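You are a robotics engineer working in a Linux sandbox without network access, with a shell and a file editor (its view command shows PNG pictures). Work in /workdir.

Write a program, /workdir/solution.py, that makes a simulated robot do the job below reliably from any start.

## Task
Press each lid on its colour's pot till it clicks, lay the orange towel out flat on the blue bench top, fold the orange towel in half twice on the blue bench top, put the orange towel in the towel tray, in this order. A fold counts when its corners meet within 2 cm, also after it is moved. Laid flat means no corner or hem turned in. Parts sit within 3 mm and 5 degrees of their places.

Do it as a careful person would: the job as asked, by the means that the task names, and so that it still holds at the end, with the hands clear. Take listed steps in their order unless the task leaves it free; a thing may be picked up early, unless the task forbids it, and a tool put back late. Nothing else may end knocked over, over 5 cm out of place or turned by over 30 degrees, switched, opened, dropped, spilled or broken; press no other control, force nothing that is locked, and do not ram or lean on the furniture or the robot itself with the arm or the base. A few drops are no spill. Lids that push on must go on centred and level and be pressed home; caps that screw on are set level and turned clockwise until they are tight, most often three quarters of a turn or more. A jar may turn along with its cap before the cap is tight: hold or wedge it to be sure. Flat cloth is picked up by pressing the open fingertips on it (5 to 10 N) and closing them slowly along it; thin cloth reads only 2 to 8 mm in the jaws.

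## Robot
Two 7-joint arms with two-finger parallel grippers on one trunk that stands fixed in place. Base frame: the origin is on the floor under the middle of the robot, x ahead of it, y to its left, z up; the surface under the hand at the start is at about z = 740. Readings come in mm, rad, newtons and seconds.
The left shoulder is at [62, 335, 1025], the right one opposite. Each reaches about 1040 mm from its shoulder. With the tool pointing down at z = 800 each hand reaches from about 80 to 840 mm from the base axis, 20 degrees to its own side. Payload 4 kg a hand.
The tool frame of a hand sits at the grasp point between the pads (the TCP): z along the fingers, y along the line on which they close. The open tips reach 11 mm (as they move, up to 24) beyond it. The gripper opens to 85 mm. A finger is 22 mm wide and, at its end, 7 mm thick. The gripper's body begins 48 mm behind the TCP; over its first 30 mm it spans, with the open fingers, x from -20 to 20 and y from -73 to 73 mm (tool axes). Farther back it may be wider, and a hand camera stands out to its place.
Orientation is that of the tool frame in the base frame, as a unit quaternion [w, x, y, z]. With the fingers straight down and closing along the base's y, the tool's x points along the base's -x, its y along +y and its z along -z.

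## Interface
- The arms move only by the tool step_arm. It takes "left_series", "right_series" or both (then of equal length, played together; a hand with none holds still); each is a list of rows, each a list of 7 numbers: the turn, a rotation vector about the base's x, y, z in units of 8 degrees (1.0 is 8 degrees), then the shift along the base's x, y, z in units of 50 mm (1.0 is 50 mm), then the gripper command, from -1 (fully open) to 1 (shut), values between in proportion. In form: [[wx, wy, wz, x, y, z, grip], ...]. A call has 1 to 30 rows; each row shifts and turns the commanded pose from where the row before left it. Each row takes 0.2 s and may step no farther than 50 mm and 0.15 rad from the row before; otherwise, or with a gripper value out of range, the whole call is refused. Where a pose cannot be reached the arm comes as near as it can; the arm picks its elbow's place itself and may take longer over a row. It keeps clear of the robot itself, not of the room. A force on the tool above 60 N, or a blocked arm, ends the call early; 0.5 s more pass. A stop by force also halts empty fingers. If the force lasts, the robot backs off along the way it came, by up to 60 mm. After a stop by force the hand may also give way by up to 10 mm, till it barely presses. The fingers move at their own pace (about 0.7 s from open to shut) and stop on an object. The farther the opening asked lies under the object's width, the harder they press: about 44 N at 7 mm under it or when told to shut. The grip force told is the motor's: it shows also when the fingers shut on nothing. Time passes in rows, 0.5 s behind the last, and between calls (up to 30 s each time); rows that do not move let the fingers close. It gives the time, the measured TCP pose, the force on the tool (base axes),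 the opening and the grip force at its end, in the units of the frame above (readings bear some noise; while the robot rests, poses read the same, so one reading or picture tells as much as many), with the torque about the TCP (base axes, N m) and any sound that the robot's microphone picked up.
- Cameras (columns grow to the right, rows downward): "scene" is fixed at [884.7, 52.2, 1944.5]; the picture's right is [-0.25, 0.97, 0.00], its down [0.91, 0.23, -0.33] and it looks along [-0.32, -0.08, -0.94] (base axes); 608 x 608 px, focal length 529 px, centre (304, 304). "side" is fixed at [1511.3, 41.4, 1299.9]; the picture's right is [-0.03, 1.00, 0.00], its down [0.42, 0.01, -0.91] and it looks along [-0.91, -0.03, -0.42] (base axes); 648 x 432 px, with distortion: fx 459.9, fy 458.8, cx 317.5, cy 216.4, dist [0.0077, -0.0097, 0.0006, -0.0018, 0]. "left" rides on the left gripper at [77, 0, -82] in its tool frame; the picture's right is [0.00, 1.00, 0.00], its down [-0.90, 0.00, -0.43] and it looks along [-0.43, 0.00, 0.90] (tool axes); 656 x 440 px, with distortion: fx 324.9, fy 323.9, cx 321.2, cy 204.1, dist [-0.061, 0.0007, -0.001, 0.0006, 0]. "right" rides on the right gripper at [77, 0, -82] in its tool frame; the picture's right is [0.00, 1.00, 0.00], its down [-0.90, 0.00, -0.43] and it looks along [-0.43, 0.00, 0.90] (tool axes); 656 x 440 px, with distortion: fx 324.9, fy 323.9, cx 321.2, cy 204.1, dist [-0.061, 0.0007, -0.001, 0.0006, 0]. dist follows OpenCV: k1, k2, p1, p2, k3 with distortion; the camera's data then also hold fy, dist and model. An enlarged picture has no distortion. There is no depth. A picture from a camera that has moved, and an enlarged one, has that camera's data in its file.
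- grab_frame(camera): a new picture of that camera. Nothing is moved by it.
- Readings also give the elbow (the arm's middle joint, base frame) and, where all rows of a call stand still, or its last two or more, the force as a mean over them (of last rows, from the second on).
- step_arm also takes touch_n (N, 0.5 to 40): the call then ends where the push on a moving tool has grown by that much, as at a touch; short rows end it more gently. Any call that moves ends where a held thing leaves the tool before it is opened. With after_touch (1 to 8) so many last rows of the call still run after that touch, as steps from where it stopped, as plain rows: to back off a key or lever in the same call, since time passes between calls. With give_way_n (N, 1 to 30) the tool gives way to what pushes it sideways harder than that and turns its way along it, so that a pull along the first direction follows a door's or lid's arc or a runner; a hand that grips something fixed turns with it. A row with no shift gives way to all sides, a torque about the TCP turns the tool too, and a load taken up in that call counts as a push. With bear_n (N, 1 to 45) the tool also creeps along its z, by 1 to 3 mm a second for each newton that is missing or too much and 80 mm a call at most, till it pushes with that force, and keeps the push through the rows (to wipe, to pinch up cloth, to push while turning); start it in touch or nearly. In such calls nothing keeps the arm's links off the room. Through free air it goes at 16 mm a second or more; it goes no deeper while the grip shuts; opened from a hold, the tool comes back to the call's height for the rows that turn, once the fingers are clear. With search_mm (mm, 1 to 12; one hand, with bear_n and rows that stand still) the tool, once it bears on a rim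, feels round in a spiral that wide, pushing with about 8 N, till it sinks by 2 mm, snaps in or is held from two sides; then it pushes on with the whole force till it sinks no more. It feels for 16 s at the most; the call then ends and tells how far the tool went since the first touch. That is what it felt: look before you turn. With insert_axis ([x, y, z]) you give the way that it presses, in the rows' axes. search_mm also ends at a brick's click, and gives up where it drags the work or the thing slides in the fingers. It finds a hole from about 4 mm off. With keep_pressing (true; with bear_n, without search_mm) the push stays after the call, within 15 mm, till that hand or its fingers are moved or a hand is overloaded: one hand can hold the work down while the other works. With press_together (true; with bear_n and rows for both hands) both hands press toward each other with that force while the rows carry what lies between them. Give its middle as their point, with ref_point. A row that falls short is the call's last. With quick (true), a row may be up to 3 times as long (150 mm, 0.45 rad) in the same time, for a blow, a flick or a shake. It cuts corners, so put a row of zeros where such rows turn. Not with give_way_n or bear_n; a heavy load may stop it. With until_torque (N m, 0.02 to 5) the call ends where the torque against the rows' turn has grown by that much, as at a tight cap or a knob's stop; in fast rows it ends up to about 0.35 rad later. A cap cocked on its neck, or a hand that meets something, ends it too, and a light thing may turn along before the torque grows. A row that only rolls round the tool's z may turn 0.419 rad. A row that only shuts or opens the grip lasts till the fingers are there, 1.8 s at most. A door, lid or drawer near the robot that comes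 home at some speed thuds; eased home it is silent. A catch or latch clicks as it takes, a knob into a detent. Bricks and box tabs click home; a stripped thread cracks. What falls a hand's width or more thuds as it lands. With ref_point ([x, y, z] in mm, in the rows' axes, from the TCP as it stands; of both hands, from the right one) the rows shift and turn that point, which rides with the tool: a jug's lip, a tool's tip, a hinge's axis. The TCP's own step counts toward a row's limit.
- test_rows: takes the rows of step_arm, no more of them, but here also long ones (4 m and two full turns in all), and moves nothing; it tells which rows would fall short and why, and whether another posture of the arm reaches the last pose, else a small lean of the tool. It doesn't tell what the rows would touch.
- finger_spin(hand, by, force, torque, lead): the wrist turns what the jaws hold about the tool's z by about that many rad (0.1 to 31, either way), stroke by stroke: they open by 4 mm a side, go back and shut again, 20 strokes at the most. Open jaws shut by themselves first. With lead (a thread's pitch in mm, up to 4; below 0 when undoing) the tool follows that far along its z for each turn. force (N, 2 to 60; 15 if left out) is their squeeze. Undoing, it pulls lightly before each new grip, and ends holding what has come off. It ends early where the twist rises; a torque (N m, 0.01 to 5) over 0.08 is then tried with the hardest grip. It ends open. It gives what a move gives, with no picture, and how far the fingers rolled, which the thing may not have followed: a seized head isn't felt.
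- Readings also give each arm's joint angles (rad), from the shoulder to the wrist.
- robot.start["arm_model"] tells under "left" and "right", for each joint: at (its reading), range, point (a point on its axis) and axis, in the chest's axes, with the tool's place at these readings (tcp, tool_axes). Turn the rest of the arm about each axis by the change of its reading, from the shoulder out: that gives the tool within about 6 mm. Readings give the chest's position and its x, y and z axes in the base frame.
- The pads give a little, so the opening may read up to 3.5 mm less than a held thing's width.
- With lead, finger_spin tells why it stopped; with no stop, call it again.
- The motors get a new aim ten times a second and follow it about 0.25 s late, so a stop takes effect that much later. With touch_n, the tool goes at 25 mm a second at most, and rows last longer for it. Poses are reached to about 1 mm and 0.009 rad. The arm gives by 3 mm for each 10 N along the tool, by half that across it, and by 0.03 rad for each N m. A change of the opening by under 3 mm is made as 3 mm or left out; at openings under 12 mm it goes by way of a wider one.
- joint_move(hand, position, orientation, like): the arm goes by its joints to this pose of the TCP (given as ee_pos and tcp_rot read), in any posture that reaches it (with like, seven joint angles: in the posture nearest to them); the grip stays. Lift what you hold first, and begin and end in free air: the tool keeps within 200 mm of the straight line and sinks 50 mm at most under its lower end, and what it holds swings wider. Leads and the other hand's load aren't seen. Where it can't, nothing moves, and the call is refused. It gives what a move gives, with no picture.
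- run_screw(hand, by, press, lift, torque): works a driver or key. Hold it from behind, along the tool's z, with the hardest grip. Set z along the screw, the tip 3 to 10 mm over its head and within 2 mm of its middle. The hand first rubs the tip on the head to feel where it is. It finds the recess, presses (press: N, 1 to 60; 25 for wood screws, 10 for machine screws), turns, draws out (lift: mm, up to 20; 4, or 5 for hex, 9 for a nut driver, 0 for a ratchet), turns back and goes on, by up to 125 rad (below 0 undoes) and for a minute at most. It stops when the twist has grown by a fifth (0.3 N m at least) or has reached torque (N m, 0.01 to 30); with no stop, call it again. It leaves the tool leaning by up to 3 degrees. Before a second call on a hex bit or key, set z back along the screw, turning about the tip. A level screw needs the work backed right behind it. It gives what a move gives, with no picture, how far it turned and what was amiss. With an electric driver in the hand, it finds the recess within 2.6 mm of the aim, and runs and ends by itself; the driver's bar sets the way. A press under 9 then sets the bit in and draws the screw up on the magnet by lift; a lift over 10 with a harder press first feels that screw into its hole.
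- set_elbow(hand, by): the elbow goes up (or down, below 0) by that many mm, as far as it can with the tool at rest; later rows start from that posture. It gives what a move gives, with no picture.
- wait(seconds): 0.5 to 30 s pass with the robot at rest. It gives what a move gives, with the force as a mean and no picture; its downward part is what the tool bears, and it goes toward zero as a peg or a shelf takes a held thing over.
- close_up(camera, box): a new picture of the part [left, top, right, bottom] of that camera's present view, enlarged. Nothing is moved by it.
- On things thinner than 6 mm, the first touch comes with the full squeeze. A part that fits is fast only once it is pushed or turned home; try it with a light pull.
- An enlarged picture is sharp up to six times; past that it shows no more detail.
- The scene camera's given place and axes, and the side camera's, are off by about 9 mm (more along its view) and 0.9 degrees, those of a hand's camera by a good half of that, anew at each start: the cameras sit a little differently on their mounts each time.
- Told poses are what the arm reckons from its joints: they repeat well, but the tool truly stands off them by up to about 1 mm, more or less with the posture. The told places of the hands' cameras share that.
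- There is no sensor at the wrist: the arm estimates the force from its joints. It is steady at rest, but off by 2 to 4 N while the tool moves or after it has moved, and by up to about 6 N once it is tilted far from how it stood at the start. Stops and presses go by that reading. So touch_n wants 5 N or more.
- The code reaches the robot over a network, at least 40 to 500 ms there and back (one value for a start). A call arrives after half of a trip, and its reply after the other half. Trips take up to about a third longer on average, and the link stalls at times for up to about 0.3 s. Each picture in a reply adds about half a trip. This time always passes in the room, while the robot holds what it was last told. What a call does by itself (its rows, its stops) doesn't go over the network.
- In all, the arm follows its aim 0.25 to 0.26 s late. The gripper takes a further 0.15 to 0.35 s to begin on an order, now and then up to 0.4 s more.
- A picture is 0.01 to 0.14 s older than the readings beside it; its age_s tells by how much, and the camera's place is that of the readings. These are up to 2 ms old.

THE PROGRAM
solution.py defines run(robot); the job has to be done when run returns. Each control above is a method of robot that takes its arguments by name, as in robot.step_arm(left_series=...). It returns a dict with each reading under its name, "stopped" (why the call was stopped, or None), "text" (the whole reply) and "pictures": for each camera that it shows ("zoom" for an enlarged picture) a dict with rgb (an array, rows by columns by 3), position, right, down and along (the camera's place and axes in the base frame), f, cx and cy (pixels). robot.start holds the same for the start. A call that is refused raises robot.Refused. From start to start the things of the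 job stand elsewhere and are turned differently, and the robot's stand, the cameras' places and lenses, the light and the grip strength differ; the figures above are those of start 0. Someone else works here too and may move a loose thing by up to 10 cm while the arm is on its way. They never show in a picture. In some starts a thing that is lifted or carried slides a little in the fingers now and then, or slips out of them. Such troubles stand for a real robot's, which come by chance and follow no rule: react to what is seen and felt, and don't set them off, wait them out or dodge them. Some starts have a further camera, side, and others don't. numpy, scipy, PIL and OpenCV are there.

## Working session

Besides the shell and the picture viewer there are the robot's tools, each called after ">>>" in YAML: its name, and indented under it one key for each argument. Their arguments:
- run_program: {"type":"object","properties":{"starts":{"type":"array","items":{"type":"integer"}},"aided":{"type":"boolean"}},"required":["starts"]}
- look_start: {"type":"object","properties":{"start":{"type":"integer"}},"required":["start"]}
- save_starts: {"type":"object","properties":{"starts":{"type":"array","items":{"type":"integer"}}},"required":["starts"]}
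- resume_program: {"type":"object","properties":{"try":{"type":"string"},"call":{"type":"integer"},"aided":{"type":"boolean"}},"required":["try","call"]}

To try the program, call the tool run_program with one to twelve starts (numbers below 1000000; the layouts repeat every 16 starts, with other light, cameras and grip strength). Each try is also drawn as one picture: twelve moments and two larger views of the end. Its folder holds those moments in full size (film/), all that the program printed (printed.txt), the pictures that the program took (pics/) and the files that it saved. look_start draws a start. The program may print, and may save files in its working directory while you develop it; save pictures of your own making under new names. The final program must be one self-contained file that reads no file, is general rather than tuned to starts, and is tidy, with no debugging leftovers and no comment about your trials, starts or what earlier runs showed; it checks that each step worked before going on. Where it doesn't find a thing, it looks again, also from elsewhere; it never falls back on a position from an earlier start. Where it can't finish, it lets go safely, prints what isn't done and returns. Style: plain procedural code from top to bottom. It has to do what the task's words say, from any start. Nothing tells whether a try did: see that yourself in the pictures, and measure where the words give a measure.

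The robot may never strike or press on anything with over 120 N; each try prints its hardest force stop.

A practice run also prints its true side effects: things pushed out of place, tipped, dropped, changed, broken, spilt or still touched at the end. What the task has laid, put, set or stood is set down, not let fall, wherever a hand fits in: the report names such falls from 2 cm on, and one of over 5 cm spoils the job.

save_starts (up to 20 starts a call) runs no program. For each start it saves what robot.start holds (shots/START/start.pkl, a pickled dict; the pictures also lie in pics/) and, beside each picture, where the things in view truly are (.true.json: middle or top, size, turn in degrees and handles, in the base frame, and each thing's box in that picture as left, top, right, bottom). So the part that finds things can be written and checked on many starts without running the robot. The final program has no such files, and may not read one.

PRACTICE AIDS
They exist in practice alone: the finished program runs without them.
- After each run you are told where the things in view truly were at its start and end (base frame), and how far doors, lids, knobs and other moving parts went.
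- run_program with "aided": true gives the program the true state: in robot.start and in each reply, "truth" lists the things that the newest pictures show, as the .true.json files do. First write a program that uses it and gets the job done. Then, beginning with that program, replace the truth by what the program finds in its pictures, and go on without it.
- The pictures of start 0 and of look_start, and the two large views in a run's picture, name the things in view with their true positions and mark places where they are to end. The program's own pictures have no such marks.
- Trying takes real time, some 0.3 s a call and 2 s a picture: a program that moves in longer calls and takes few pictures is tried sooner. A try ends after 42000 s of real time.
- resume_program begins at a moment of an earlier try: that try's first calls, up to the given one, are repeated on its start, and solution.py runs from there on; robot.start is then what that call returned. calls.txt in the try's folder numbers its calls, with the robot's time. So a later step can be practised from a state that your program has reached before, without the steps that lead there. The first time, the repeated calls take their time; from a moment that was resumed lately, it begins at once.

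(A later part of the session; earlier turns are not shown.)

>>> run_program:
  starts: [168,169,170,171,172,173,174,175,176,177,178,179]
  aided: true

```text
start 168: the program ran to its end; ended at 1137 s after 546 calls; force stops 0; side effects: none; picture: runs/114_start168/film.png
truly, at the start (base frame, mm): red pot lid middle [741.0, -435.0, 746.0], turned 127.0 degrees; yellow pot lid middle [644.0, -541.0, 746.0], turned 89.0 degrees; green pot lid middle [291.0, -541.0, 746.0], turned 87.0 degrees; purple pot lid middle [446.0, -523.0, 746.0], turned 172.0 degrees; orange towel middle [520.0, -45.0, 757.0], its own corners [[506.0, -64.0, 741.0], [517.0, -148.0, 755.0], [611.0, -63.0, 741.0], [531.0, 110.0, 741.0]], 26% lying open; blue bench top top [580.0, -100.0, 740.0], turned -90.0 degrees; tray top [529.0, 254.0, 744.0], turned -66.0 degrees; towel tray middle [529.0, 254.0, 757.0], turned -66.0 degrees
truly, at the end (base frame, mm): red pot lid middle [306.0, -400.0, 783.0], turned 120.0 degrees; yellow pot lid middle [382.0, -400.0, 783.0], turned 96.0 degrees; green pot lid middle [458.0, -400.0, 783.0], turned 120.0 degrees; purple pot lid middle [534.0, -400.0, 783.0], turned -168.0 degrees; orange towel middle [440.0, -130.0, 756.0], its own corners [[375.0, -167.0, 741.0], [513.0, -40.0, 751.0], [474.0, -216.0, 741.0], [305.0, -125.0, 751.0]], 24% lying open; blue bench top top [580.0, -100.0, 740.0], turned -90.0 degrees; tray top [529.0, 254.0, 744.0], turned -66.0 degrees; towel tray middle [529.0, 254.0, 757.0], turned -66.0 degrees
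Stopped, as the towel could not be laid out flat in time. Not done: spreading and folding the towel and putting it in the tray

start 169: the program ran to its end; ended at 871 s after 458 calls; force stops 0; side effects: none; picture: runs/114_start169/film.png
truly, at the start (base frame, mm): red pot lid middle [569.0, -550.0, 746.0], turned 15.0 degrees; yellow pot lid middle [754.0, -382.0, 746.0], turned 174.0 degrees; green pot lid middle [707.0, -514.0, 746.0], turned -136.0 degrees; purple pot lid middle [472.0, -515.0, 746.0], turned 153.0 degrees; orange towel middle [623.0, -16.0, 758.0], its own corners [[634.0, -37.0, 741.0], [691.0, -107.0, 758.0], [699.0, -28.0, 741.0], [551.0, 97.0, 741.0]], 29% lying open; blue bench top top [680.0, -100.0, 740.0], turned -90.0 degrees; tray top [592.0, 329.0, 744.0], turned -95.0 degrees; towel tray middle [592.0, 329.0, 757.0], turned -95.0 degrees
truly, at the end (base frame, mm): red pot lid middle [406.0, -400.0, 783.0], turned 27.0 degrees; yellow pot lid middle [482.0, -400.0, 783.0], turned 169.0 degrees; green pot lid middle [558.0, -400.0, 783.0], turned -128.0 degrees; purple pot lid middle [634.0, -400.0, 783.0], turned 170.0 degrees; orange towel middle [601.0, 353.0, 750.0], its own corners [[490.0, 304.0, 748.0], [493.0, 293.0, 748.0], [491.0, 299.0, 745.0], [485.0, 308.0, 750.0]], 24% lying open; blue bench top top [680.0, -100.0, 740.0], turned -90.0 degrees; tray top [592.0, 329.0, 744.0], turned -95.0 degrees; towel tray middle [592.0, 329.0, 757.0], turned -95.0 degrees
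The lids are on, and the towel lies folded in the tray.

start 170: the program ran to its end; ended at 1085 s after 559 calls; force stops 0; side effects: none; picture: runs/114_start170/film.png
truly, at the start (base frame, mm): red pot lid middle [668.0, -519.0, 746.0], turned -130.0 degrees; yellow pot lid middle [880.0, -292.0, 746.0], turned 36.0 degrees; green pot lid middle [554.0, -595.0, 746.0], turned -128.0 degrees; purple pot lid middle [539.0, -485.0, 746.0], turned 51.0 degrees; orange towel middle [585.0, -89.0, 757.0], its own corners [[602.0, -108.0, 741.0], [659.0, -170.0, 758.0], [666.0, -44.0, 741.0], [489.0, 5.0, 741.0]], 28% lying open; blue bench top top [730.0, -50.0, 740.0], turned -90.0 degrees; tray top [673.0, 253.0, 744.0], turned -90.0 degrees; towel tray middle [673.0, 253.0, 757.0], turned -90.0 degrees
truly, at the end (base frame, mm): red pot lid middle [456.0, -350.0, 783.0], turned -115.0 degrees; yellow pot lid middle [532.0, -350.0, 783.0], turned 35.0 degrees; green pot lid middle [608.0, -350.0, 783.0], turned -102.0 degrees; purple pot lid middle [684.0, -350.0, 783.0], turned 68.0 degrees; orange towel middle [668.0, 270.0, 748.0], its own corners [[560.0, 208.0, 745.0], [570.0, 211.0, 760.0], [568.0, 227.0, 749.0], [566.0, 199.0, 753.0]], 26% lying open; blue bench top top [730.0, -50.0, 740.0], turned -90.0 degrees; tray top [673.0, 253.0, 744.0], turned -90.0 degrees
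The lids are on, and the towel lies folded in the tray.

start 171: the program ran to its end; ended at 1125 s after 577 calls; force stops 0; side effects: none; picture: runs/114_start171/film.png
truly, at the start (base frame, mm): red pot lid middle [490.0, -620.0, 746.0], turned 123.0 degrees; yellow pot lid middle [467.0, -480.0, 746.0], turned -156.0 degrees; green pot lid middle [603.0, -478.0, 746.0], turned 152.0 degrees; purple pot lid middle [742.0, -420.0, 746.0], turned 123.0 degrees; orange towel middle [526.0, 40.0, 758.0], its own corners [[538.0, 14.0, 741.0], [595.0, -42.0, 751.0], [594.0, 102.0, 741.0], [411.0, 119.0, 741.0]], 24% lying open; blue bench top top [630.0, -50.0, 740.0], turned -90.0 degrees; tray top [454.0, 350.0, 744.0], turned -85.0 degrees; towel tray middle [454.0, 350.0, 757.0], turned -85.0 degrees
truly, at the end (base frame, mm): red pot lid middle [356.0, -350.0, 783.0], turned 153.0 degrees; yellow pot lid middle [432.0, -350.0, 783.0], turned -138.0 degrees; green pot lid middle [508.0, -350.0, 783.0], turned 165.0 degrees; purple pot lid middle [584.0, -350.0, 783.0], turned 129.0 degrees; orange towel middle [516.0, -16.0, 748.0], its own corners [[425.0, -114.0, 741.0], [430.0, -85.0, 743.0], [440.0, -113.0, 750.0], [400.0, -50.0, 758.0]], 29% lying open; blue bench top top [630.0, -50.0, 740.0], turned -90.0 degrees; tray top [454.0, 350.0, 744.0], turned -85.0 degrees; towel tray middle [454.0, 350.0, 757.0], turned -85.0 degrees
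Stopped, as the towel did not come out neatly folded. Not done: spreading and folding the towel and putting it in the tray

start 172: the program ran to its end; ended at 1110 s after 519 calls; force stops 0; side effects: none; picture: runs/114_start172/film.png
truly, at the start (base frame, mm): red pot lid middle [489.0, -456.0, 746.0], turned -20.0 degrees; yellow pot lid middle [777.0, -409.0, 746.0], turned 74.0 degrees; green pot lid middle [696.0, -499.0, 746.0], turned 34.0 degrees; purple pot lid middle [593.0, -612.0, 746.0], turned -123.0 degrees; orange towel middle [624.0, -56.0, 758.0], its own corners [[622.0, -83.0, 741.0], [691.0, -140.0, 758.0], [723.0, -34.0, 741.0], [560.0, 68.0, 741.0]], 24% lying open; blue bench top top [730.0, -50.0, 740.0], turned -90.0 degrees; tray top [666.0, 261.0, 744.0], turned -96.0 degrees; towel tray middle [666.0, 261.0, 757.0], turned -96.0 degrees
truly, at the end (base frame, mm): red pot lid middle [456.0, -350.0, 783.0], turned -7.0 degrees; yellow pot lid middle [532.0, -350.0, 783.0], turned 77.0 degrees; green pot lid middle [608.0, -350.0, 783.0], turned 47.0 degrees; purple pot lid middle [684.0, -350.0, 783.0], turned -97.0 degrees; orange towel middle [533.0, -38.0, 747.0], its own corners [[450.0, -126.0, 741.0], [467.0, -138.0, 741.0], [442.0, -122.0, 741.0], [457.0, -130.0, 746.0]], 25% lying open; blue bench top top [730.0, -50.0, 740.0], turned -90.0 degrees; tray top [666.0, 261.0, 744.0], turned -96.0 degrees
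Stopped, as end. Not done: spreading and folding the towel and putting it in the tray

start 173: the program ran to its end; ended at 1122 s after 534 calls; force stops 0; side effects: none; picture: runs/114_start173/film.png
truly, at the start (base frame, mm): red pot lid middle [519.0, -576.0, 746.0], turned -148.0 degrees; yellow pot lid middle [845.0, -486.0, 746.0], turned 39.0 degrees; green pot lid middle [459.0, -674.0, 746.0], turned 31.0 degrees; purple pot lid middle [602.0, -605.0, 746.0], turned -131.0 degrees; orange towel middle [627.0, -103.0, 758.0], its own corners [[620.0, -126.0, 741.0], [646.0, -210.0, 767.0], [718.0, -147.0, 741.0], [619.0, 33.0, 741.0]], 27% lying open; blue bench top top [730.0, -150.0, 740.0], turned -90.0 degrees; tray top [572.0, 151.0, 744.0], turned -86.0 degrees; towel tray middle [572.0, 151.0, 757.0], turned -86.0 degrees
truly, at the end (base frame, mm): red pot lid middle [456.0, -450.0, 783.0], turned -136.0 degrees; yellow pot lid middle [532.0, -450.0, 783.0], turned 36.0 degrees; green pot lid middle [608.0, -450.0, 783.0], turned 60.0 degrees; purple pot lid middle [684.0, -450.0, 783.0], turned -114.0 degrees; orange towel middle [590.0, -155.0, 761.0], its own corners [[490.0, -227.0, 744.0], [573.0, -221.0, 741.0], [598.0, -185.0, 742.0], [476.0, -201.0, 745.0]], 20% lying open; blue bench top top [730.0, -150.0, 740.0], turned -90.0 degrees; tray top [572.0, 151.0, 744.0], turned -86.0 degrees
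Stopped, as the towel could not be laid out flat in time. Not done: spreading and folding the towel and putting it in the tray

start 174: the program ran to its end; ended at 1062 s after 531 calls; force stops 0; side effects: none; picture: runs/114_start174/film.png
truly, at the start (base frame, mm): red pot lid middle [565.0, -521.0, 746.0], turned -173.0 degrees; yellow pot lid middle [398.0, -493.0, 746.0], turned -15.0 degrees; green pot lid middle [355.0, -614.0, 746.0], turned 155.0 degrees; purple pot lid middle [645.0, -571.0, 746.0], turned 146.0 degrees; orange towel middle [525.0, -91.0, 759.0], its own corners [[505.0, -131.0, 741.0], [623.0, -162.0, 741.0], [588.0, -89.0, 741.0], [483.0, 75.0, 741.0]], 29% lying open; blue bench top top [630.0, -100.0, 740.0], turned -90.0 degrees; tray top [574.0, 279.0, 744.0], turned -103.0 degrees; towel tray middle [574.0, 279.0, 757.0], turned -103.0 degrees
truly, at the end (base frame, mm): red pot lid middle [356.0, -400.0, 783.0], turned -165.0 degrees; yellow pot lid middle [432.0, -400.0, 783.0], turned 0.0 degrees; green pot lid middle [508.0, -400.0, 783.0], turned -170.0 degrees; purple pot lid middle [584.0, -400.0, 783.0], turned 161.0 degrees; orange towel middle [486.0, -71.0, 744.0], its own corners [[397.0, -163.0, 741.0], [393.0, -154.0, 744.0], [389.0, -154.0, 750.0], [399.0, -148.0, 741.0]], 27% lying open; blue bench top top [630.0, -100.0, 740.0], turned -90.0 degrees; tray top [574.0, 279.0, 744.0], turned -103.0 degrees; towel tray middle [574.0, 279.0, 757.0], turned -103.0 degrees
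Stopped, as end. Not done: spreading and folding the towel and putting it in the tray

start 175: the program ran to its end; ended at 442 s after 234 calls; force stops 0; side effects: none; picture: runs/114_start175/film.png
truly, at the start (base frame, mm): red pot lid middle [550.0, -444.0, 746.0], turned 176.0 degrees; yellow pot lid middle [780.0, -360.0, 746.0], turned -9.0 degrees; green pot lid middle [621.0, -565.0, 746.0], turned 50.0 degrees; purple pot lid middle [449.0, -507.0, 746.0], turned -26.0 degrees; orange towel middle [552.0, -63.0, 760.0], its own corners [[544.0, -91.0, 741.0], [605.0, -151.0, 746.0], [630.0, -51.0, 741.0], [457.0, 72.0, 741.0]], 28% lying open; blue bench top top [680.0, -50.0, 740.0], turned -90.0 degrees; tray top [598.0, 358.0, 744.0], turned -63.0 degrees; towel tray middle [598.0, 358.0, 757.0], turned -63.0 degrees
truly, at the end (base frame, mm): red pot lid middle [406.0, -350.0, 783.0], turned -172.0 degrees; yellow pot lid middle [482.0, -350.0, 783.0], turned -9.0 degrees; green pot lid middle [558.0, -350.0, 783.0], turned 71.0 degrees; purple pot lid middle [634.0, -350.0, 783.0], turned 0.0 degrees; orange towel middle [552.0, -63.0, 760.0], its own corners [[544.0, -91.0, 741.0], [605.0, -151.0, 746.0], [630.0, -51.0, 741.0], [457.0, 72.0, 741.0]], 28% lying open; blue bench top top [680.0, -50.0, 740.0], turned -90.0 degrees; tray top [598.0, 358.0, 744.0], turned -63.0 degrees; towel tray middle [598.0, 358.0, 757.0], turned -63.0 degrees
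Stopped, as the purple lid was not found. Not done: pressing all lids on; spreading and folding the towel and putting it in the tray

start 176: the program ran to its end; ended at 1198 s after 558 calls; force stops 0; side effects: cu towel on the floor; picture: runs/114_start176/film.png
truly, at the start (base frame, mm): red pot lid middle [600.0, -494.0, 746.0], turned -144.0 degrees; yellow pot lid middle [489.0, -548.0, 746.0], turned -126.0 degrees; green pot lid middle [332.0, -488.0, 746.0], turned 11.0 degrees; purple pot lid middle [433.0, -651.0, 746.0], turned 5.0 degrees; orange towel middle [563.0, -28.0, 757.0], its own corners [[536.0, -58.0, 741.0], [634.0, -135.0, 743.0], [642.0, -44.0, 741.0], [527.0, 131.0, 741.0]], 31% lying open; blue bench top top [680.0, -100.0, 740.0], turned -90.0 degrees; tray top [636.0, 304.0, 744.0], turned -97.0 degrees; towel tray middle [636.0, 304.0, 757.0], turned -97.0 degrees
truly, at the end (base frame, mm): red pot lid middle [406.0, -400.0, 783.0], turned -139.0 degrees; yellow pot lid middle [482.0, -400.0, 783.0], turned -108.0 degrees; green pot lid middle [558.0, -400.0, 783.0], turned 33.0 degrees; purple pot lid middle [634.0, -400.0, 783.0], turned 40.0 degrees; orange towel middle [218.0, -168.0, 20.0], its own corners [[217.0, -94.0, 1.0], [262.0, -285.0, 1.0], [109.0, -333.0, 1.0], [113.0, -140.0, 67.0]], 34% lying open; blue bench top top [680.0, -100.0, 740.0], turned -90.0 degrees; tray top [636.0, 304.0, 744.0], turned -97.0 degrees; towel tray middle [636.0, 304.0, 757.0], turned -97.0 degrees
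Stopped, as hard stop. Not done: spreading and folding the towel and putting it in the tray

start 177: the program ran to its end; ended at 1101 s after 495 calls; force stops 0; side effects: none; picture: runs/114_start177/film.png
truly, at the start (base frame, mm): red pot lid middle [498.0, -451.0, 746.0], turned -143.0 degrees; yellow pot lid middle [761.0, -437.0, 746.0], turned 164.0 degrees; green pot lid middle [372.0, -310.0, 746.0], turned 126.0 degrees; purple pot lid middle [460.0, -354.0, 746.0], turned -104.0 degrees; orange towel middle [543.0, 25.0, 758.0], its own corners [[528.0, -24.0, 741.0], [603.0, -65.0, 762.0], [643.0, 60.0, 741.0], [446.0, 154.0, 741.0]], 26% lying open; blue bench top top [680.0, 50.0, 740.0], turned -90.0 degrees; tray top [537.0, 434.0, 744.0], turned -109.0 degrees; towel tray middle [537.0, 434.0, 757.0], turned -109.0 degrees
truly, at the end (base frame, mm): red pot lid middle [406.0, -250.0, 783.0], turned -114.0 degrees; yellow pot lid middle [482.0, -250.0, 783.0], turned -176.0 degrees; green pot lid middle [558.0, -250.0, 783.0], turned 130.0 degrees; purple pot lid middle [634.0, -250.0, 783.0], turned -93.0 degrees; orange towel middle [544.0, 444.0, 749.0], its own corners [[426.0, 401.0, 747.0], [423.0, 422.0, 745.0], [428.0, 396.0, 746.0], [428.0, 404.0, 747.0]], 26% lying open; blue bench top top [680.0, 50.0, 740.0], turned -90.0 degrees; tray top [537.0, 434.0, 744.0], turned -109.0 degrees; towel tray middle [537.0, 434.0, 757.0], turned -109.0 degrees
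Stopped, as the towel did not come out neatly folded. Not done: spreading and folding the towel and putting it in the tray

start 178: the program ran to its end; ended at 1095 s after 568 calls; force stops 0; side effects: none; picture: runs/114_start178/film.png
truly, at the start (base frame, mm): red pot lid middle [431.0, -436.0, 746.0], turned 5.0 degrees; yellow pot lid middle [819.0, -180.0, 746.0], turned 13.0 degrees; green pot lid middle [610.0, -366.0, 746.0], turned -86.0 degrees; purple pot lid middle [599.0, -488.0, 746.0], turned 81.0 degrees; orange towel middle [607.0, 52.0, 758.0], its own corners [[592.0, 24.0, 741.0], [704.0, -25.0, 754.0], [681.0, 61.0, 744.0], [508.0, 205.0, 741.0]], 30% lying open; blue bench top top [680.0, 50.0, 740.0], turned -90.0 degrees; tray top [601.0, 435.0, 744.0], turned -78.0 degrees
truly, at the end (base frame, mm): red pot lid middle [406.0, -250.0, 783.0], turned 35.0 degrees; yellow pot lid middle [482.0, -250.0, 783.0], turned 12.0 degrees; green pot lid middle [558.0, -250.0, 783.0], turned -72.0 degrees; purple pot lid middle [634.0, -250.0, 783.0], turned 106.0 degrees; orange towel middle [587.0, 454.0, 751.0], its own corners [[498.0, 369.0, 745.0], [497.0, 376.0, 754.0], [500.0, 370.0, 749.0], [500.0, 367.0, 746.0]], 24% lying open; blue bench top top [680.0, 50.0, 740.0], turned -90.0 degrees; tray top [601.0, 435.0, 744.0], turned -78.0 degrees; towel tray middle [601.0, 435.0, 757.0], turned -78.0 degrees
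The lids are on, and the towel lies folded in the tray.

start 179: the program ran to its end; ended at 1198 s after 590 calls; force stops 0; side effects: none; picture: runs/114_start179/film.png
truly, at the start (base frame, mm): red pot lid middle [631.0, -178.0, 746.0], turned 45.0 degrees; yellow pot lid middle [507.0, -486.0, 746.0], turned -10.0 degrees; green pot lid middle [360.0, -393.0, 746.0], turned 75.0 degrees; purple pot lid middle [351.0, -485.0, 746.0], turned -122.0 degrees; orange towel middle [548.0, 20.0, 758.0], its own corners [[542.0, 2.0, 741.0], [555.0, -84.0, 748.0], [647.0, -23.0, 767.0], [589.0, 148.0, 741.0]], 25% lying open; blue bench top top [580.0, 50.0, 740.0], turned -90.0 degrees; tray top [439.0, 381.0, 744.0], turned -79.0 degrees; towel tray middle [439.0, 381.0, 757.0], turned -79.0 degrees
truly, at the end (base frame, mm): red pot lid middle [306.0, -250.0, 783.0], turned 46.0 degrees; yellow pot lid middle [382.0, -250.0, 783.0], turned 23.0 degrees; green pot lid middle [458.0, -250.0, 783.0], turned 99.0 degrees; purple pot lid middle [534.0, -250.0, 783.0], turned -91.0 degrees; orange towel middle [497.0, 53.0, 745.0], its own corners [[398.0, -24.0, 745.0], [420.0, -32.0, 755.0], [419.0, -36.0, 746.0], [424.0, -41.0, 741.0]], 27% lying open; blue bench top top [580.0, 50.0, 740.0], turned -90.0 degrees; tray top [439.0, 381.0, 744.0], turned -79.0 degrees; towel tray middle [439.0, 381.0, 757.0], turned -79.0 degrees
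Stopped, as the towel did not come out neatly folded. Not done: spreading and folding the towel and putting it in the tray
```

```bash
cd /workdir && python3 dev/flatstat.py '114*' | cut -c1-200; grep -H "VAR " runs/114_*/trace.txt | sed 's/runs.114_start//; s/.trace.txt:## //' | cut -c1-160
```

```text
114_start168@236       KL z T  1 t  1 B 15 b  2 hems 296 287 sides 433 433 diag   8 | B-T (  7   0  -2) b-t (  5  -2  -2) | MOST 22
114_start169@226       KL z T  1 t  1 B  1 b  3 hems 290 287 sides 435 434 diag  -3 | B-T (  1  -5  -1) b-t (  3  -1  -2) | MOST 10
114_start169@362       KL z T  1 t  2 B  7 b  3 hems 295 289 sides 435 435 diag   2 | B-T (  4  -1  -1) b-t (  0  -3  -3) | MOST 9
114_start170@257       KL z T  1 t  1 B  6 b  3 hems 290 284 sides 434 434 diag   3 | B-T (  2  -1  -1) b-t (  4   1  -2) | MOST 24
114_start170@463      KKL z T  1 t  3 B 17 b 10 hems 293 277 sides 427 429 diag  -4 | B-T (  4  -8  -1) b-t (  6  -4  -7) | MOST 28
114_start171@272      KKL z T  3 t  1 B  1 b  1 hems 296 283 sides 435 437 diag   7 | B-T (  5   9  -1) b-t (  6   2   0) | MOST 23
114_start171@519 KLshLshL z T  1 t  1 B  1 b  1 hems 294 286 sides 432 432 diag   8 | B-T (  5   7  -3) b-t (  4   5   0) | MOST 75
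114_start172@224       KL z T  1 t  2 B 15 b  5 hems 294 289 sides 430 430 diag   4 | B-T (  9  -6   0) b-t (  3  -5  -4) | MOST 16
114_start172@427       KL z T  5 t  1 B 10 b  2 hems 295 281 sides 434 435 diag   3 | B-T (  7  -3  -6) b-t (  3  -7  -1) | MOST 30
114_start173@441 KLKLKLhL z T  1 t  1 B 10 b  1 hems 293 286 sides 432 433 diag  -3 | B-T (  3 -19  -1) b-t (-17 -18   8) | MOST 19
114_start174@235       KL z T  2 t  4 B  1 b  2 hems 294 291 sides 435 434 diag  -2 | B-T (  5  -3  -1) b-t (  5  -2  -4) | MOST 14
114_start174@452   KLshLs z T  5 t 21 B  8 b  1 hems 289 293 sides 436 422 diag   9 | B-T (  5  -2  -7) b-t ( -6   6 -17) | MOST 15
114_start176@224       KL z T  4 t  1 B  6 b  1 hems 296 289 sides 434 435 diag   2 | B-T (  3   0  -7) b-t (  2  -3  -1) | MOST 21
114_start176@368      KhL z T  1 t  1 B 11 b  3 hems 293 282 sides 429 436 diag   1 | B-T (-33  27   1) b-t (  1  29  -2)
114_start176@541   hKLshL z T  2 t 23 B  1 b  1 hems 288 290 sides 437 422 diag  20
114_start177@223       KL z T  4 t  1 B  8 b  2 hems 296 291 sides 433 428 diag  -1 | B-T (  2   1  -4) b-t (  3   1  -1) | MOST 43
114_start177@374     KhLs z T  1 t  1 B  5 b  7 hems 295 290 sides 431 433 diag  -2 | B-T (  3   4   0) b-t (  3   3  -1) | MOST 26
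114_start178@281  hLshLhL z T  1 t  2 B  1 b  1 hems 297 292 sides 434 437 diag   2 | B-T (  3  -1  -2) b-t (  0  -3  -2) | MOST 18
114_start178@472       KL z T  2 t  2 B 11 b  1 hems 295 282 sides 428 433 diag   7 | B-T (  4   1  -3) b-t ( -1  -2  -1) | MOST 9
114_start179@255      KLs z T  1 t  4 B 14 b 10 hems 292 291 sides 430 433 diag   7 | B-T (  5   1   0) b-t (  6   4  -2) | MOST 23
114_start179@533  KKhLshL z T 11 t  1 B  1 b  2 hems 282 289 sides 421 433 diag -21 | B-T ( -7 -17 -11) b-t (  6  -5  -3) | MOST 31
169VAR lead hang (  5  -4  -1) out (  3  -4   4) at ( 40  -5) back (  0  -5) moved (  2  -9   0) ang 18 top 34.0 T (-13  -6   6) 4.8 2.3
169VAR up hang (  3  -5  -1) out (  2  -5   4) at ( 55 -11) back (  0  -5) moved (  4  -7   1) ang 17 top 33.0 T (-14  -6   5) 4.8 2.1
169VAR lt hang (  2  -6  -1) out (  1  -3   4) at ( 26 -23) back (  2  -1) moved (  3  13   2) ang 0 top 31.0 T (-15  -2   5) 4.8 2.3
169VAR level back (  4  -7)
170VAR up hang (  9   3   2) out ( 10  -8   9) at ( 76  -8) back ( 10 -12) moved (  5  -2  -1) ang 20 top 41.0 T ( -4  -2   9) 3.3 2.4
170VAR lt hang (  3   0   0) out (  8   0   9) at ( 46 -17) back (  6  -3) moved (  2  24  -1) ang 0 top 42.0 T ( -6  -1   9) 3.3 2.4
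170VAR lead hang (  4   2   0) out (  7  -1  12) at ( 52   2) back (  7  -4) moved (  1   1  -3) ang 17 top 41.0 T ( -4  -2  10) 3.3 2.4
170VAR level back (  5 -12)
172VAR lead hang (  6  -2  -1) out ( 33 -19   1) at ( 49  -2) back ( 29 -27) moved ( 19 -10   0) ang 21 top 39.0 T ( -9  -5  14) 4.0 3.2
172VAR up hang ( 16   3   0) out ( 28 -17   0) at ( 69   3) back ( 29 -21) moved (  5  -5   0) ang 1 top 41.0 T (-11  -1  14) 4.0 3.2
172VAR lt hang (  8   3  -1) out ( 21 -15   4) at ( 30 -12) back ( 19 -18) moved (  9   2  -1) ang 0 top 41.0 T (-11  -1  13) 4.0 3.2
172VAR level back ( 21 -21)
174VAR lt hang (  5 -37 -12) out (  5 -17   0) at ( 32 -27) back (  3 -17) moved (  2  19   0) ang 0 top 34.0 T (-11  -1   3) 4.0 1.9
174VAR lead hang (  6 -42 -10) out (  3 -15   0) at ( 42 -12) back ( -0 -15) moved ( -1  -2   0) ang 17 top 34.0 T (-10  -5   2) 4.0 1.9
174VAR up hang (  4 -45 -10) out (  0 -21   0) at ( 59 -15) back ( -2 -19) moved (  3  -1   0) ang 16 top 33.0 T (-10  -4   2) 4.0 1.9
174VAR level back ( -5 -14)
177VAR lt hang (  8 -23 -12) out ( 15 -27   3) at ( 28 -28) back ( 19 -32) moved ( 14  23  -3) ang -14 top 43.0 T (-18   4  11) 3.2 1.9
177VAR lead hang ( 14  -8 -13) out ( 12 -22   4) at ( 44  -3) back (  8 -25) moved (  1  -4  -2) ang 24 top 42.0 T (-17  -8  11) 3.5 1.9
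177VAR up hang ( 10 -10 -12) out (  9 -21   6) at ( 62 -10) back (  4 -24) moved (  4  -5  -2) ang 23 top 42.0 T (-17  -8  11) 3.2 1.9
177VAR level back (  8 -24)
178VAR lead hang (  0  -6  -1) out (  2  -6   1) at ( 43  -9) back (  2  -6) moved (  1   2   0) ang 16 top 28.0 T (-10  -4   2) 5.3 2.3
178VAR up hang (  1  -2  -2) out (  1  -5   1) at ( 62 -11) back (  1  -4) moved (  1   5   0) ang 16 top 28.0 T ( -9  -4   2) 5.3 2.3
178VAR lt hang (  0  -4  -1) out (  2  -6   1) at ( 34 -19) back (  2  -6) moved (  2  25   0) ang -14 top 27.0 T (-11   2   2) 4.9 2.3
178VAR level back (  1  -6)
```

```bash
cd /workdir && cat dev/story.py; cat src/30_lids.py; grep "^##" runs/114_start175/trace.txt | cut -c1-170 | tail -50
```

```text
"""story.py RUNGLOB: the towel part of a trace, short"""
import sys,glob,re,numpy as np
for run in sorted(glob.glob('/workdir/runs/'+sys.argv[1])):
    print('==',run[14:]); t=0; n=0; on=False; tw=None; pre=None; ex=''; head=''
    for l in open(run+'/trace.txt'):
        l=l.rstrip(); m=re.search(r' t=([\d.]+)',l)
        if m: t=float(m[1])
        if re.match(r'\d+ ',l): n=int(l.split()[0]); head=l.split()[2]
        if l.startswith('     towel'): tw=np.array(eval(l[11:l.index('open')]))
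        if l.startswith('## tray'): on=True
        if not on and 'all' not in sys.argv: continue
        c=lambda x:re.sub(r'array|np.float64|\s+(?=[\s\],])|\.(?=[,\] ])|(?<=\[) +','',x)
        if l.startswith('## examine'):
            f=re.findall(r'\]\), array\(\[([^\]]*)\]',l); ex=round(max(map(float,f[0].split(','))),1) if f else None
        elif l.startswith('## pinched'):
            p=np.array(re.search(r'\[([^\]]*)\]',l)[1].split(),float); d=np.linalg.norm(tw[:,:2]-p,axis=1) if tw is not None else [0]
            w=l.split(' w ')[1].split(); print(f'   {n} t{t:.0f} pinch {l.split()[2][0]} c{np.argmin(d)}@{min(d):.0f} flaw {ex} w {w[0]} lean {w[4]} tw {w[6]}'); ex=''
        elif l.startswith('## LOST'): print(n,f't{t:.0f} LOST',re.findall(r'in (\w+)',l))
        elif l.startswith('## peaks'): print('  ',n,'peaks',re.findall(r'\), ([\d.]+), (?:np.float64\()?(-?[\d.]+)\)?, (\d+)\)',l)[:3])
        elif l.startswith('## taut'): print('  ',l[3:].split('[')[0])
        elif l.startswith('## REPORT'):
            if 'overview' in l or 'smoothed' in l: o=eval(l[l.index('[['):]); print('  ',n,l[10:l.index('[[')],[q[2] for q in o])
        elif l.startswith('## shape'):
            x=c(l[9:]); sz=re.findall(r'\[([^\]]*)\]',x)
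            if float(sz[-1].split()[0])<60 and float(x.split()[-1])<7 and x!=pre: print('      shape',x)
            pre=x
        elif l.startswith('## undist'):
            if np.min(eval(l[15:].replace('None','0')))<.97: print('  ',n,c(l[3:]))
        elif l.startswith(('## ACTION','## STAGE','## strip','## tray','## keeper','## strokes','REF')): print(n,f't{t:.0f}',c(l[3:])[:110])
        elif '!!' in l and 'changed by as much' not in l and 'pushes with' not in l: print('  ',n,head[:40],l.strip()[3:130])


# ---------------------------------------------------------------- pots and lids

PAINTS = {"red": (1, 10, 0.42), "yellow": (50, 12, 0.55), "green": (110, 30, 0.35), "purple": (270, 28, 0.35)}
POT_TOP, PAINT_RADIUS = BENCH + 46, 17.9
LID_MIDDLE, LID_RADIUS = BENCH + 9, 24.5
LID_SINK = 6.2   # a lid that has come down this far from its pot's top sits over the rim all round
POT_SIDE_SPOTS = [(480, -420), (720, -420), (420, -620), (650, -620), (450, -220), (720, -220)]


def discs(view, colour, z, radius, tolerance):
    """Centres of the round patches of a colour that would have about that radius at the level z."""
    mask = tinted(view["hsv"], *PAINTS[colour]).astype(np.uint8)
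    centres = []
    for outline in outlines(cv2.morphologyEx(mask, cv2.MORPH_OPEN, np.ones((3, 3))), 120):
        centre, size, scatter = fit_circle(on_level(view, outline, z))
        if abs(size / radius - 1) < tolerance and scatter < 0.055 * radius:
            centres.append(centre)
    return centres


def ring(place, radius, z):
    return [np.append(place + radius * heading(angle), z) for angle in range(0, 360, 15)]


def open_pots(view, colour):
    """Centres of the patches of paint of a colour; the white rim round them tells them from lids."""
    def saturation(centre, radius):
        return np.median(sample(view, view["hsv"][..., 1], ring(centre, radius, POT_TOP)))

    return [centre for centre in discs(view, colour, POT_TOP, PAINT_RADIUS, 0.13)
            if saturation(centre, PAINT_RADIUS + 3) < 0.62 * saturation(centre, 5)]


def lid_at(view, colour, place):
    """Whether a lid's colour shows all round a place on the bench."""
    return sample(view, tinted(view["hsv"], *PAINTS[colour][:2], 0.2), ring(place, 17, BENCH + 12)).mean() > 0.8


def nearest(places, to, within):
    close = [place for place in places if length(place - to) < within]
    return min(close, key=lambda place: length(place - to)) if close else None


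def note_lids(view):
    """Remembers the lids that lie on the bench in this view; gives those seen."""
    seen = {}
    for colour in PAINTS:
        for centre in discs(view, colour, LID_MIDDLE, LID_RADIUS + 0.7, 0.09):
            if all(length(centre - pot) > 45 for pot in state["pots"].values()):
                seen[colour] = centre
    state["lids"].update(seen)
    return seen


def find_pots():
    pots = state["pots"]
    for turn in (0, 70, -70):
        for spot in POT_SIDE_SPOTS:
            view = look("right", spot, POT_TOP, 420, turn)
            for colour in PAINTS:
                for centre in open_pots(view, colour):
                    pots.setdefault(colour, centre)
            if len(pots) == len(PAINTS):
                return
    raise Trouble("not all pots were found")


def calibrate(hand, viewpoints):
    """Finds how a hand's camera sits on its mount by looking at the open pots from several sides.

    The right hand also measures where the pots stand; the left one takes their places as given.
    """
    colours = list(PAINTS)
    pots = np.array([state["pots"][colour] for colour in colours])
    sightings = []
    for count, (offset, distance, turn) in enumerate(viewpoints, 1):
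        view = look(hand, pots.mean(0) + offset, POT_TOP, distance, turn)
        for index, colour in enumerate(colours):
            centre = nearest(open_pots(view, colour), pots[index], 35)
            if centre is not None:
                sightings.append((index, view, np.append(centre, POT_TOP) - view["place"]))
        if count >= 5 and len(sightings) >= 16:
            break
    if len(sightings) < 6:
        raise Trouble(f"the {hand} camera does not see the pots")

    def misfit(guess):
        misses = [guess[:3] / 20, guess[3:6] * 40, guess[6:] * (0.001 if hand == "right" else 10)]
        for index, view, ray in sightings:
            place = view["place"] + view["tool"] @ guess[:3]
            ray = Rotation.from_rotvec(view["tool"] @ guess[3:6]).apply(ray)
            hit = place + ray * (POT_TOP - place[2]) / ray[2]
            misses.append(hit[:2] - pots[index] - guess[6:].reshape(-1, 2)[index])
        return np.concatenate(misses)

    best = least_squares(misfit, np.zeros(6 + pots.size), x_scale="jac", loss="soft_l1").x
    note('calib', hand, len(sightings), np.round(best[:3], 1), np.round(np.degrees(best[3:6]), 2), 'rms', misfit(best)[14:].std().round(2), np.round(pots + best[6:].reshape(-1, 2), 1).tolist())  #dev
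    mount[hand] = best[:6]
    state["pots"] = dict(zip(colours, pots + best[6:].reshape(-1, 2)))


def survey():
    state.update(pots={}, lids={})
    find_pots()
    calibrate("right", [((0, -70), 190, -90), ((0, 40), 260, -80), ((0, 0), 380, 0), ((0, -40), 230, 90),
                        ((0, 70), 190, 80), ((70, 0), 220, 40), ((-70, 0), 220, -40)])
    for spot in POT_SIDE_SPOTS[:2]:
        note_lids(look("right", spot, BENCH, 430))
    park("right")
    move({"right": shifted(aim["right"], [-100, -60, 0])})
    calibrate("left", [((0, 0), 330, 0), ((0, 20), 230, -50), ((0, 0), 280, 60), ((-40, 30), 200, 10),
                       ((60, 30), 260, -20), ((0, 60), 300, 30), ((-60, 0), 320, -60)])
    park("left")


def find_lid(colour):
    """Looks round until the lid is seen on the bench: where it lay last, then all over this side."""
    spots = [state["lids"].pop(colour)] if colour in state["lids"] else []
    for turn in (0, 70, -70):
        for spot in spots + POT_SIDE_SPOTS:
            if colour in note_lids(look("right", spot, BENCH, 430, turn)):
                return
    raise Trouble(f"the {colour} lid was not found")


def lid_grip(colour):
    """The pose that takes a lid by its rim with the most room for the fingers.

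    A far lid is reached by leaning about the closing line, which keeps it level between the pads.
    """
    lid = state["lids"][colour]
    pots = np.array(list(state["pots"].values()))
    middle, along = pots.mean(0), np.linalg.svd(pots - pots.mean(0))[2][0]
    rack = [(middle + along * way, 32, 42) for way in np.arange(-140, 141, 20)]
    others = [(place, LID_RADIUS, 42) for name, place in state["lids"].items() if name != colour]
    obstacles = rack + others + [(pot, LID_RADIUS + 8, 68) for pot in pots]
    choices = []
    for turn in range(-90, 91, 10):
        yaw = bearing("right", lid) + 180 + turn
        closing, across = heading(yaw + 90), heading(yaw + 180)
        room = min(length(np.maximum(np.abs([(place - lid) @ closing, (place - lid) @ across]) - [span, 11], 0))
                   - radius for place, radius, span in obstacles)
        for lean in range(0, 46, 3):
            at = pose(lid, BENCH + 2.5 + 11 * np.sin(np.radians(lean)), yaw, 64, lean * across)
            at[:3] -= tool_axes(at)[:, 2] * tip_reach(2 * LID_RADIUS)
            if within_reach("right", at) and within_reach("right", shifted(at, [0, 0, 90])):
                choices.append((min(room, 15) - 0.3 * lean - 0.02 * abs(turn), at))
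                break
    if not choices:
        raise Trouble(f"the {colour} lid is out of reach")
    return max(choices, key=lambda choice: choice[0])[1]


def holds_lid():
    return abs(reading("right", "gripper_width") - 2 * LID_RADIUS + 1) < 4


def pick_lid(colour):
    """Takes a lid off the bench; gives the pose it was taken in, or None."""
    if colour not in state["lids"]:
        find_lid(colour)
    for _ in range(4):
        expected = state["lids"][colour]
        travel("right", shifted(lid_grip(colour), [0, 0, 90], OPEN))
        if colour not in note_lids(snap("right")):
            if not any(colour in note_lids(look("right", expected, BENCH, 240, turn)) for turn in (60, -60)):
                find_lid(colour)
        if length(state["lids"][colour] - expected) > 15:
            continue
        grip = lid_grip(colour)
        note('lid', colour, np.round(state['lids'][colour], 1), np.round(grip, 1))  #dev
        travel("right", shifted(grip, [0, 0, 24]), height=grip[2] + 70)
        if lid_at(snap("right"), colour, state["lids"][colour]):
            break
    else:
        return None
    move({"right": grip}, step=5, touch_n=7)
    if reading("right", "ee_pos")[2] < grip[2] + 4:
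        set_opening(["right"], 0)
        if holds_lid():
            return grip
        set_opening(["right"], grip[6])
    move({"right": shifted(aim["right"], [0, 0, 90])})
    return None


def heard_click():
    return any("heard" in line and ("snap" in line or "click" in line) for line in state["told"].splitlines())


def bring_lid(colour, grip):
    """Carries the held lid over its pot; gives the pose that has it level with the pot's top, or None."""
    lid, pot = state["lids"][colour], state["pots"][colour]
    turn = wrap(bearing("right", pot) - bearing("right", lid))
    spin = Rotation.from_euler("z", turn, degrees=True).as_matrix()[:2, :2]
    seat = pose(pot + spin @ (grip[:2] - lid), grip[2] + POT_TOP - BENCH, grip[5] + turn, 0, spin @ grip[3:5])
    lifted = shifted(aim["right"], [0, 0, POT_TOP - BENCH + 12])
    if not (move({"right": lifted}, {"right": shifted(seat, [*(45 * heading(seat[5])), 14])}, step=30) and holds_lid()):
        return None
    seen = nearest(open_pots(snap("right"), colour), pot, 120)
    note('pot', colour, np.round(pot, 1), seen)  #dev
    if seen is not None and length(seen - pot) > 3:
        seat = shifted(seat, seen - pot)
        state["pots"][colour] = seen
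    seat = shifted(seat, inject(colour))  #dev
    arrived = move({"right": shifted(seat, [0, 0, 12])}, {"right": shifted(seat, [0, 0, 3])}, step=15)
    return seat if arrived and holds_lid() else None


def seat_lid(seat):
    """Lowers the lid onto its pot, and feels round on the rim if need be; tells whether it sank over the rim."""
    if move({"right": shifted(seat, [0, 0, -13])}, step=2, touch_n=6):
        return False
    deep_enough = max(seat[2], aim["right"][2] - 0.5) - LID_SINK
    if aim["right"][2] > deep_enough and not heard_click():
        move({"right": aim["right"], "rows": 2}, bear_n=10, search_mm=4, insert_axis=[0, 0, -1])
    note('seated', round(seat[2] - aim['right'][2], 1), np.round(aim['right'][:2] - seat[:2], 1))  #dev
    return heard_click() or aim["right"][2] < deep_enough


def put_lid_back(grip):
    above, near, down = ({"right": shifted(grip, [0, 0, rise], 0)} for rise in (POT_TOP - BENCH + 16, 18, -3))
    move({"right": shifted(aim["right"], [0, 0, 20])}, above, near, step=25)
    move(down, step=3, touch_n=6)


def press_lid_home(colour):
    """Presses the middle of a seated lid with the shut fingertips, harder and harder; tells whether it clicked."""
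    pot = state["pots"][colour]
    on_top = pose(pot, POT_TOP + 5 + tip_reach(0), bearing("right", pot) + 180, 0)
    if not travel("right", shifted(on_top, [0, 0, 30]), height=on_top[2] + 30):
        return False
    set_opening(["right"], 0)
    move({"right": shifted(on_top, [0, 0, 8])}, step=15)
    move({"right": shifted(on_top, [0, 0, -3])}, step=3, touch_n=6)
    for _ in range(10):
        if heard_click() or reading("right", "ft_force")[2] > 47:
            break
        if not move({"right": shifted(aim["right"], [0, 0, -3])}, step=1.5):
            break
    clicked = heard_click()
    move({"right": shifted(on_top, [0, 0, 60])})
    return clicked


def cap_pot(colour):
    """Puts a lid on its pot and presses it till it clicks; a lid that does not seat is set down and taken afresh."""
    for _ in range(6):
        grip = pick_lid(colour)
        if grip is None:
            continue
        seat = bring_lid(colour, grip)
        seated = seat is not None and seat_lid(seat)
        clicked = seated and heard_click()
        if not seated and holds_lid():
            put_lid_back(grip)
        set_opening(["right"], grip[6])
        move({"right": shifted(aim["right"], [0, 0, 45 if seated else 90])})
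        if seated and (clicked or press_lid_home(colour) or press_lid_home(colour)):
            del state["lids"][colour]
            return
    raise Trouble(f"the {colour} lid did not click onto its pot")


def cap_pots():
    survey()
    for colour in PAINTS:
        cap_pot(colour)
    park("right")
def inject(colour):  #dev
    if not state.get('inject') or colour in state.setdefault('injected', []): return [0, 0]  #dev
    state['injected'].append(colour); way = state['inject'] * heading(np.random.default_rng().uniform(0, 360)); note('inject', np.round(way, 1)); return way  #dev
## calib right 17 [-2.5  0.6 -4.4] [-0.11 -0.34 -0.75] rms 0.14 [[405.8, -351.4], [482.0, -351.2], [558.2, -351.1], [634.2, -350.9]]
## calib left 19 [ 3.6 -0.4 -3.8] [ 0.52 -0.07 -0.93] rms 0.85 [[405.8, -351.4], [482.0, -351.2], [558.2, -351.1], [634.2, -350.9]]
## lid red [ 549.8 -445.4] [ 549.8 -445.4  763.7    0.    -0.   137.2   64. ]
## pot red [ 405.8 -351.4] None
## seated 7.5 [0.6 0.6]
## lid yellow [ 779.9 -360.9] [ 7.777e+02 -3.608e+02  7.648e+02  6.000e+00 -2.000e-01  1.779e+02
## pot yellow [ 482.  -351.2] [ 481.93956767 -350.80919692]
## seated 6.4 [-0.3  0.7]
## lid green [ 621.5 -566.3] [ 621.5 -566.3  763.7    0.    -0.   157.5   64. ]
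## pot green [ 558.2 -351.1] [ 557.98388292 -351.12758886]
## seated 8.0 [0.7 0.8]
## lid purple [ 449.1 -507.8] [ 449.1 -507.8  763.7    0.    -0.   155.9   64. ]
## pot purple [ 634.2 -350.9] [ 633.78543708 -350.66058753]
## seated 8.2 [1.  8.8]
```

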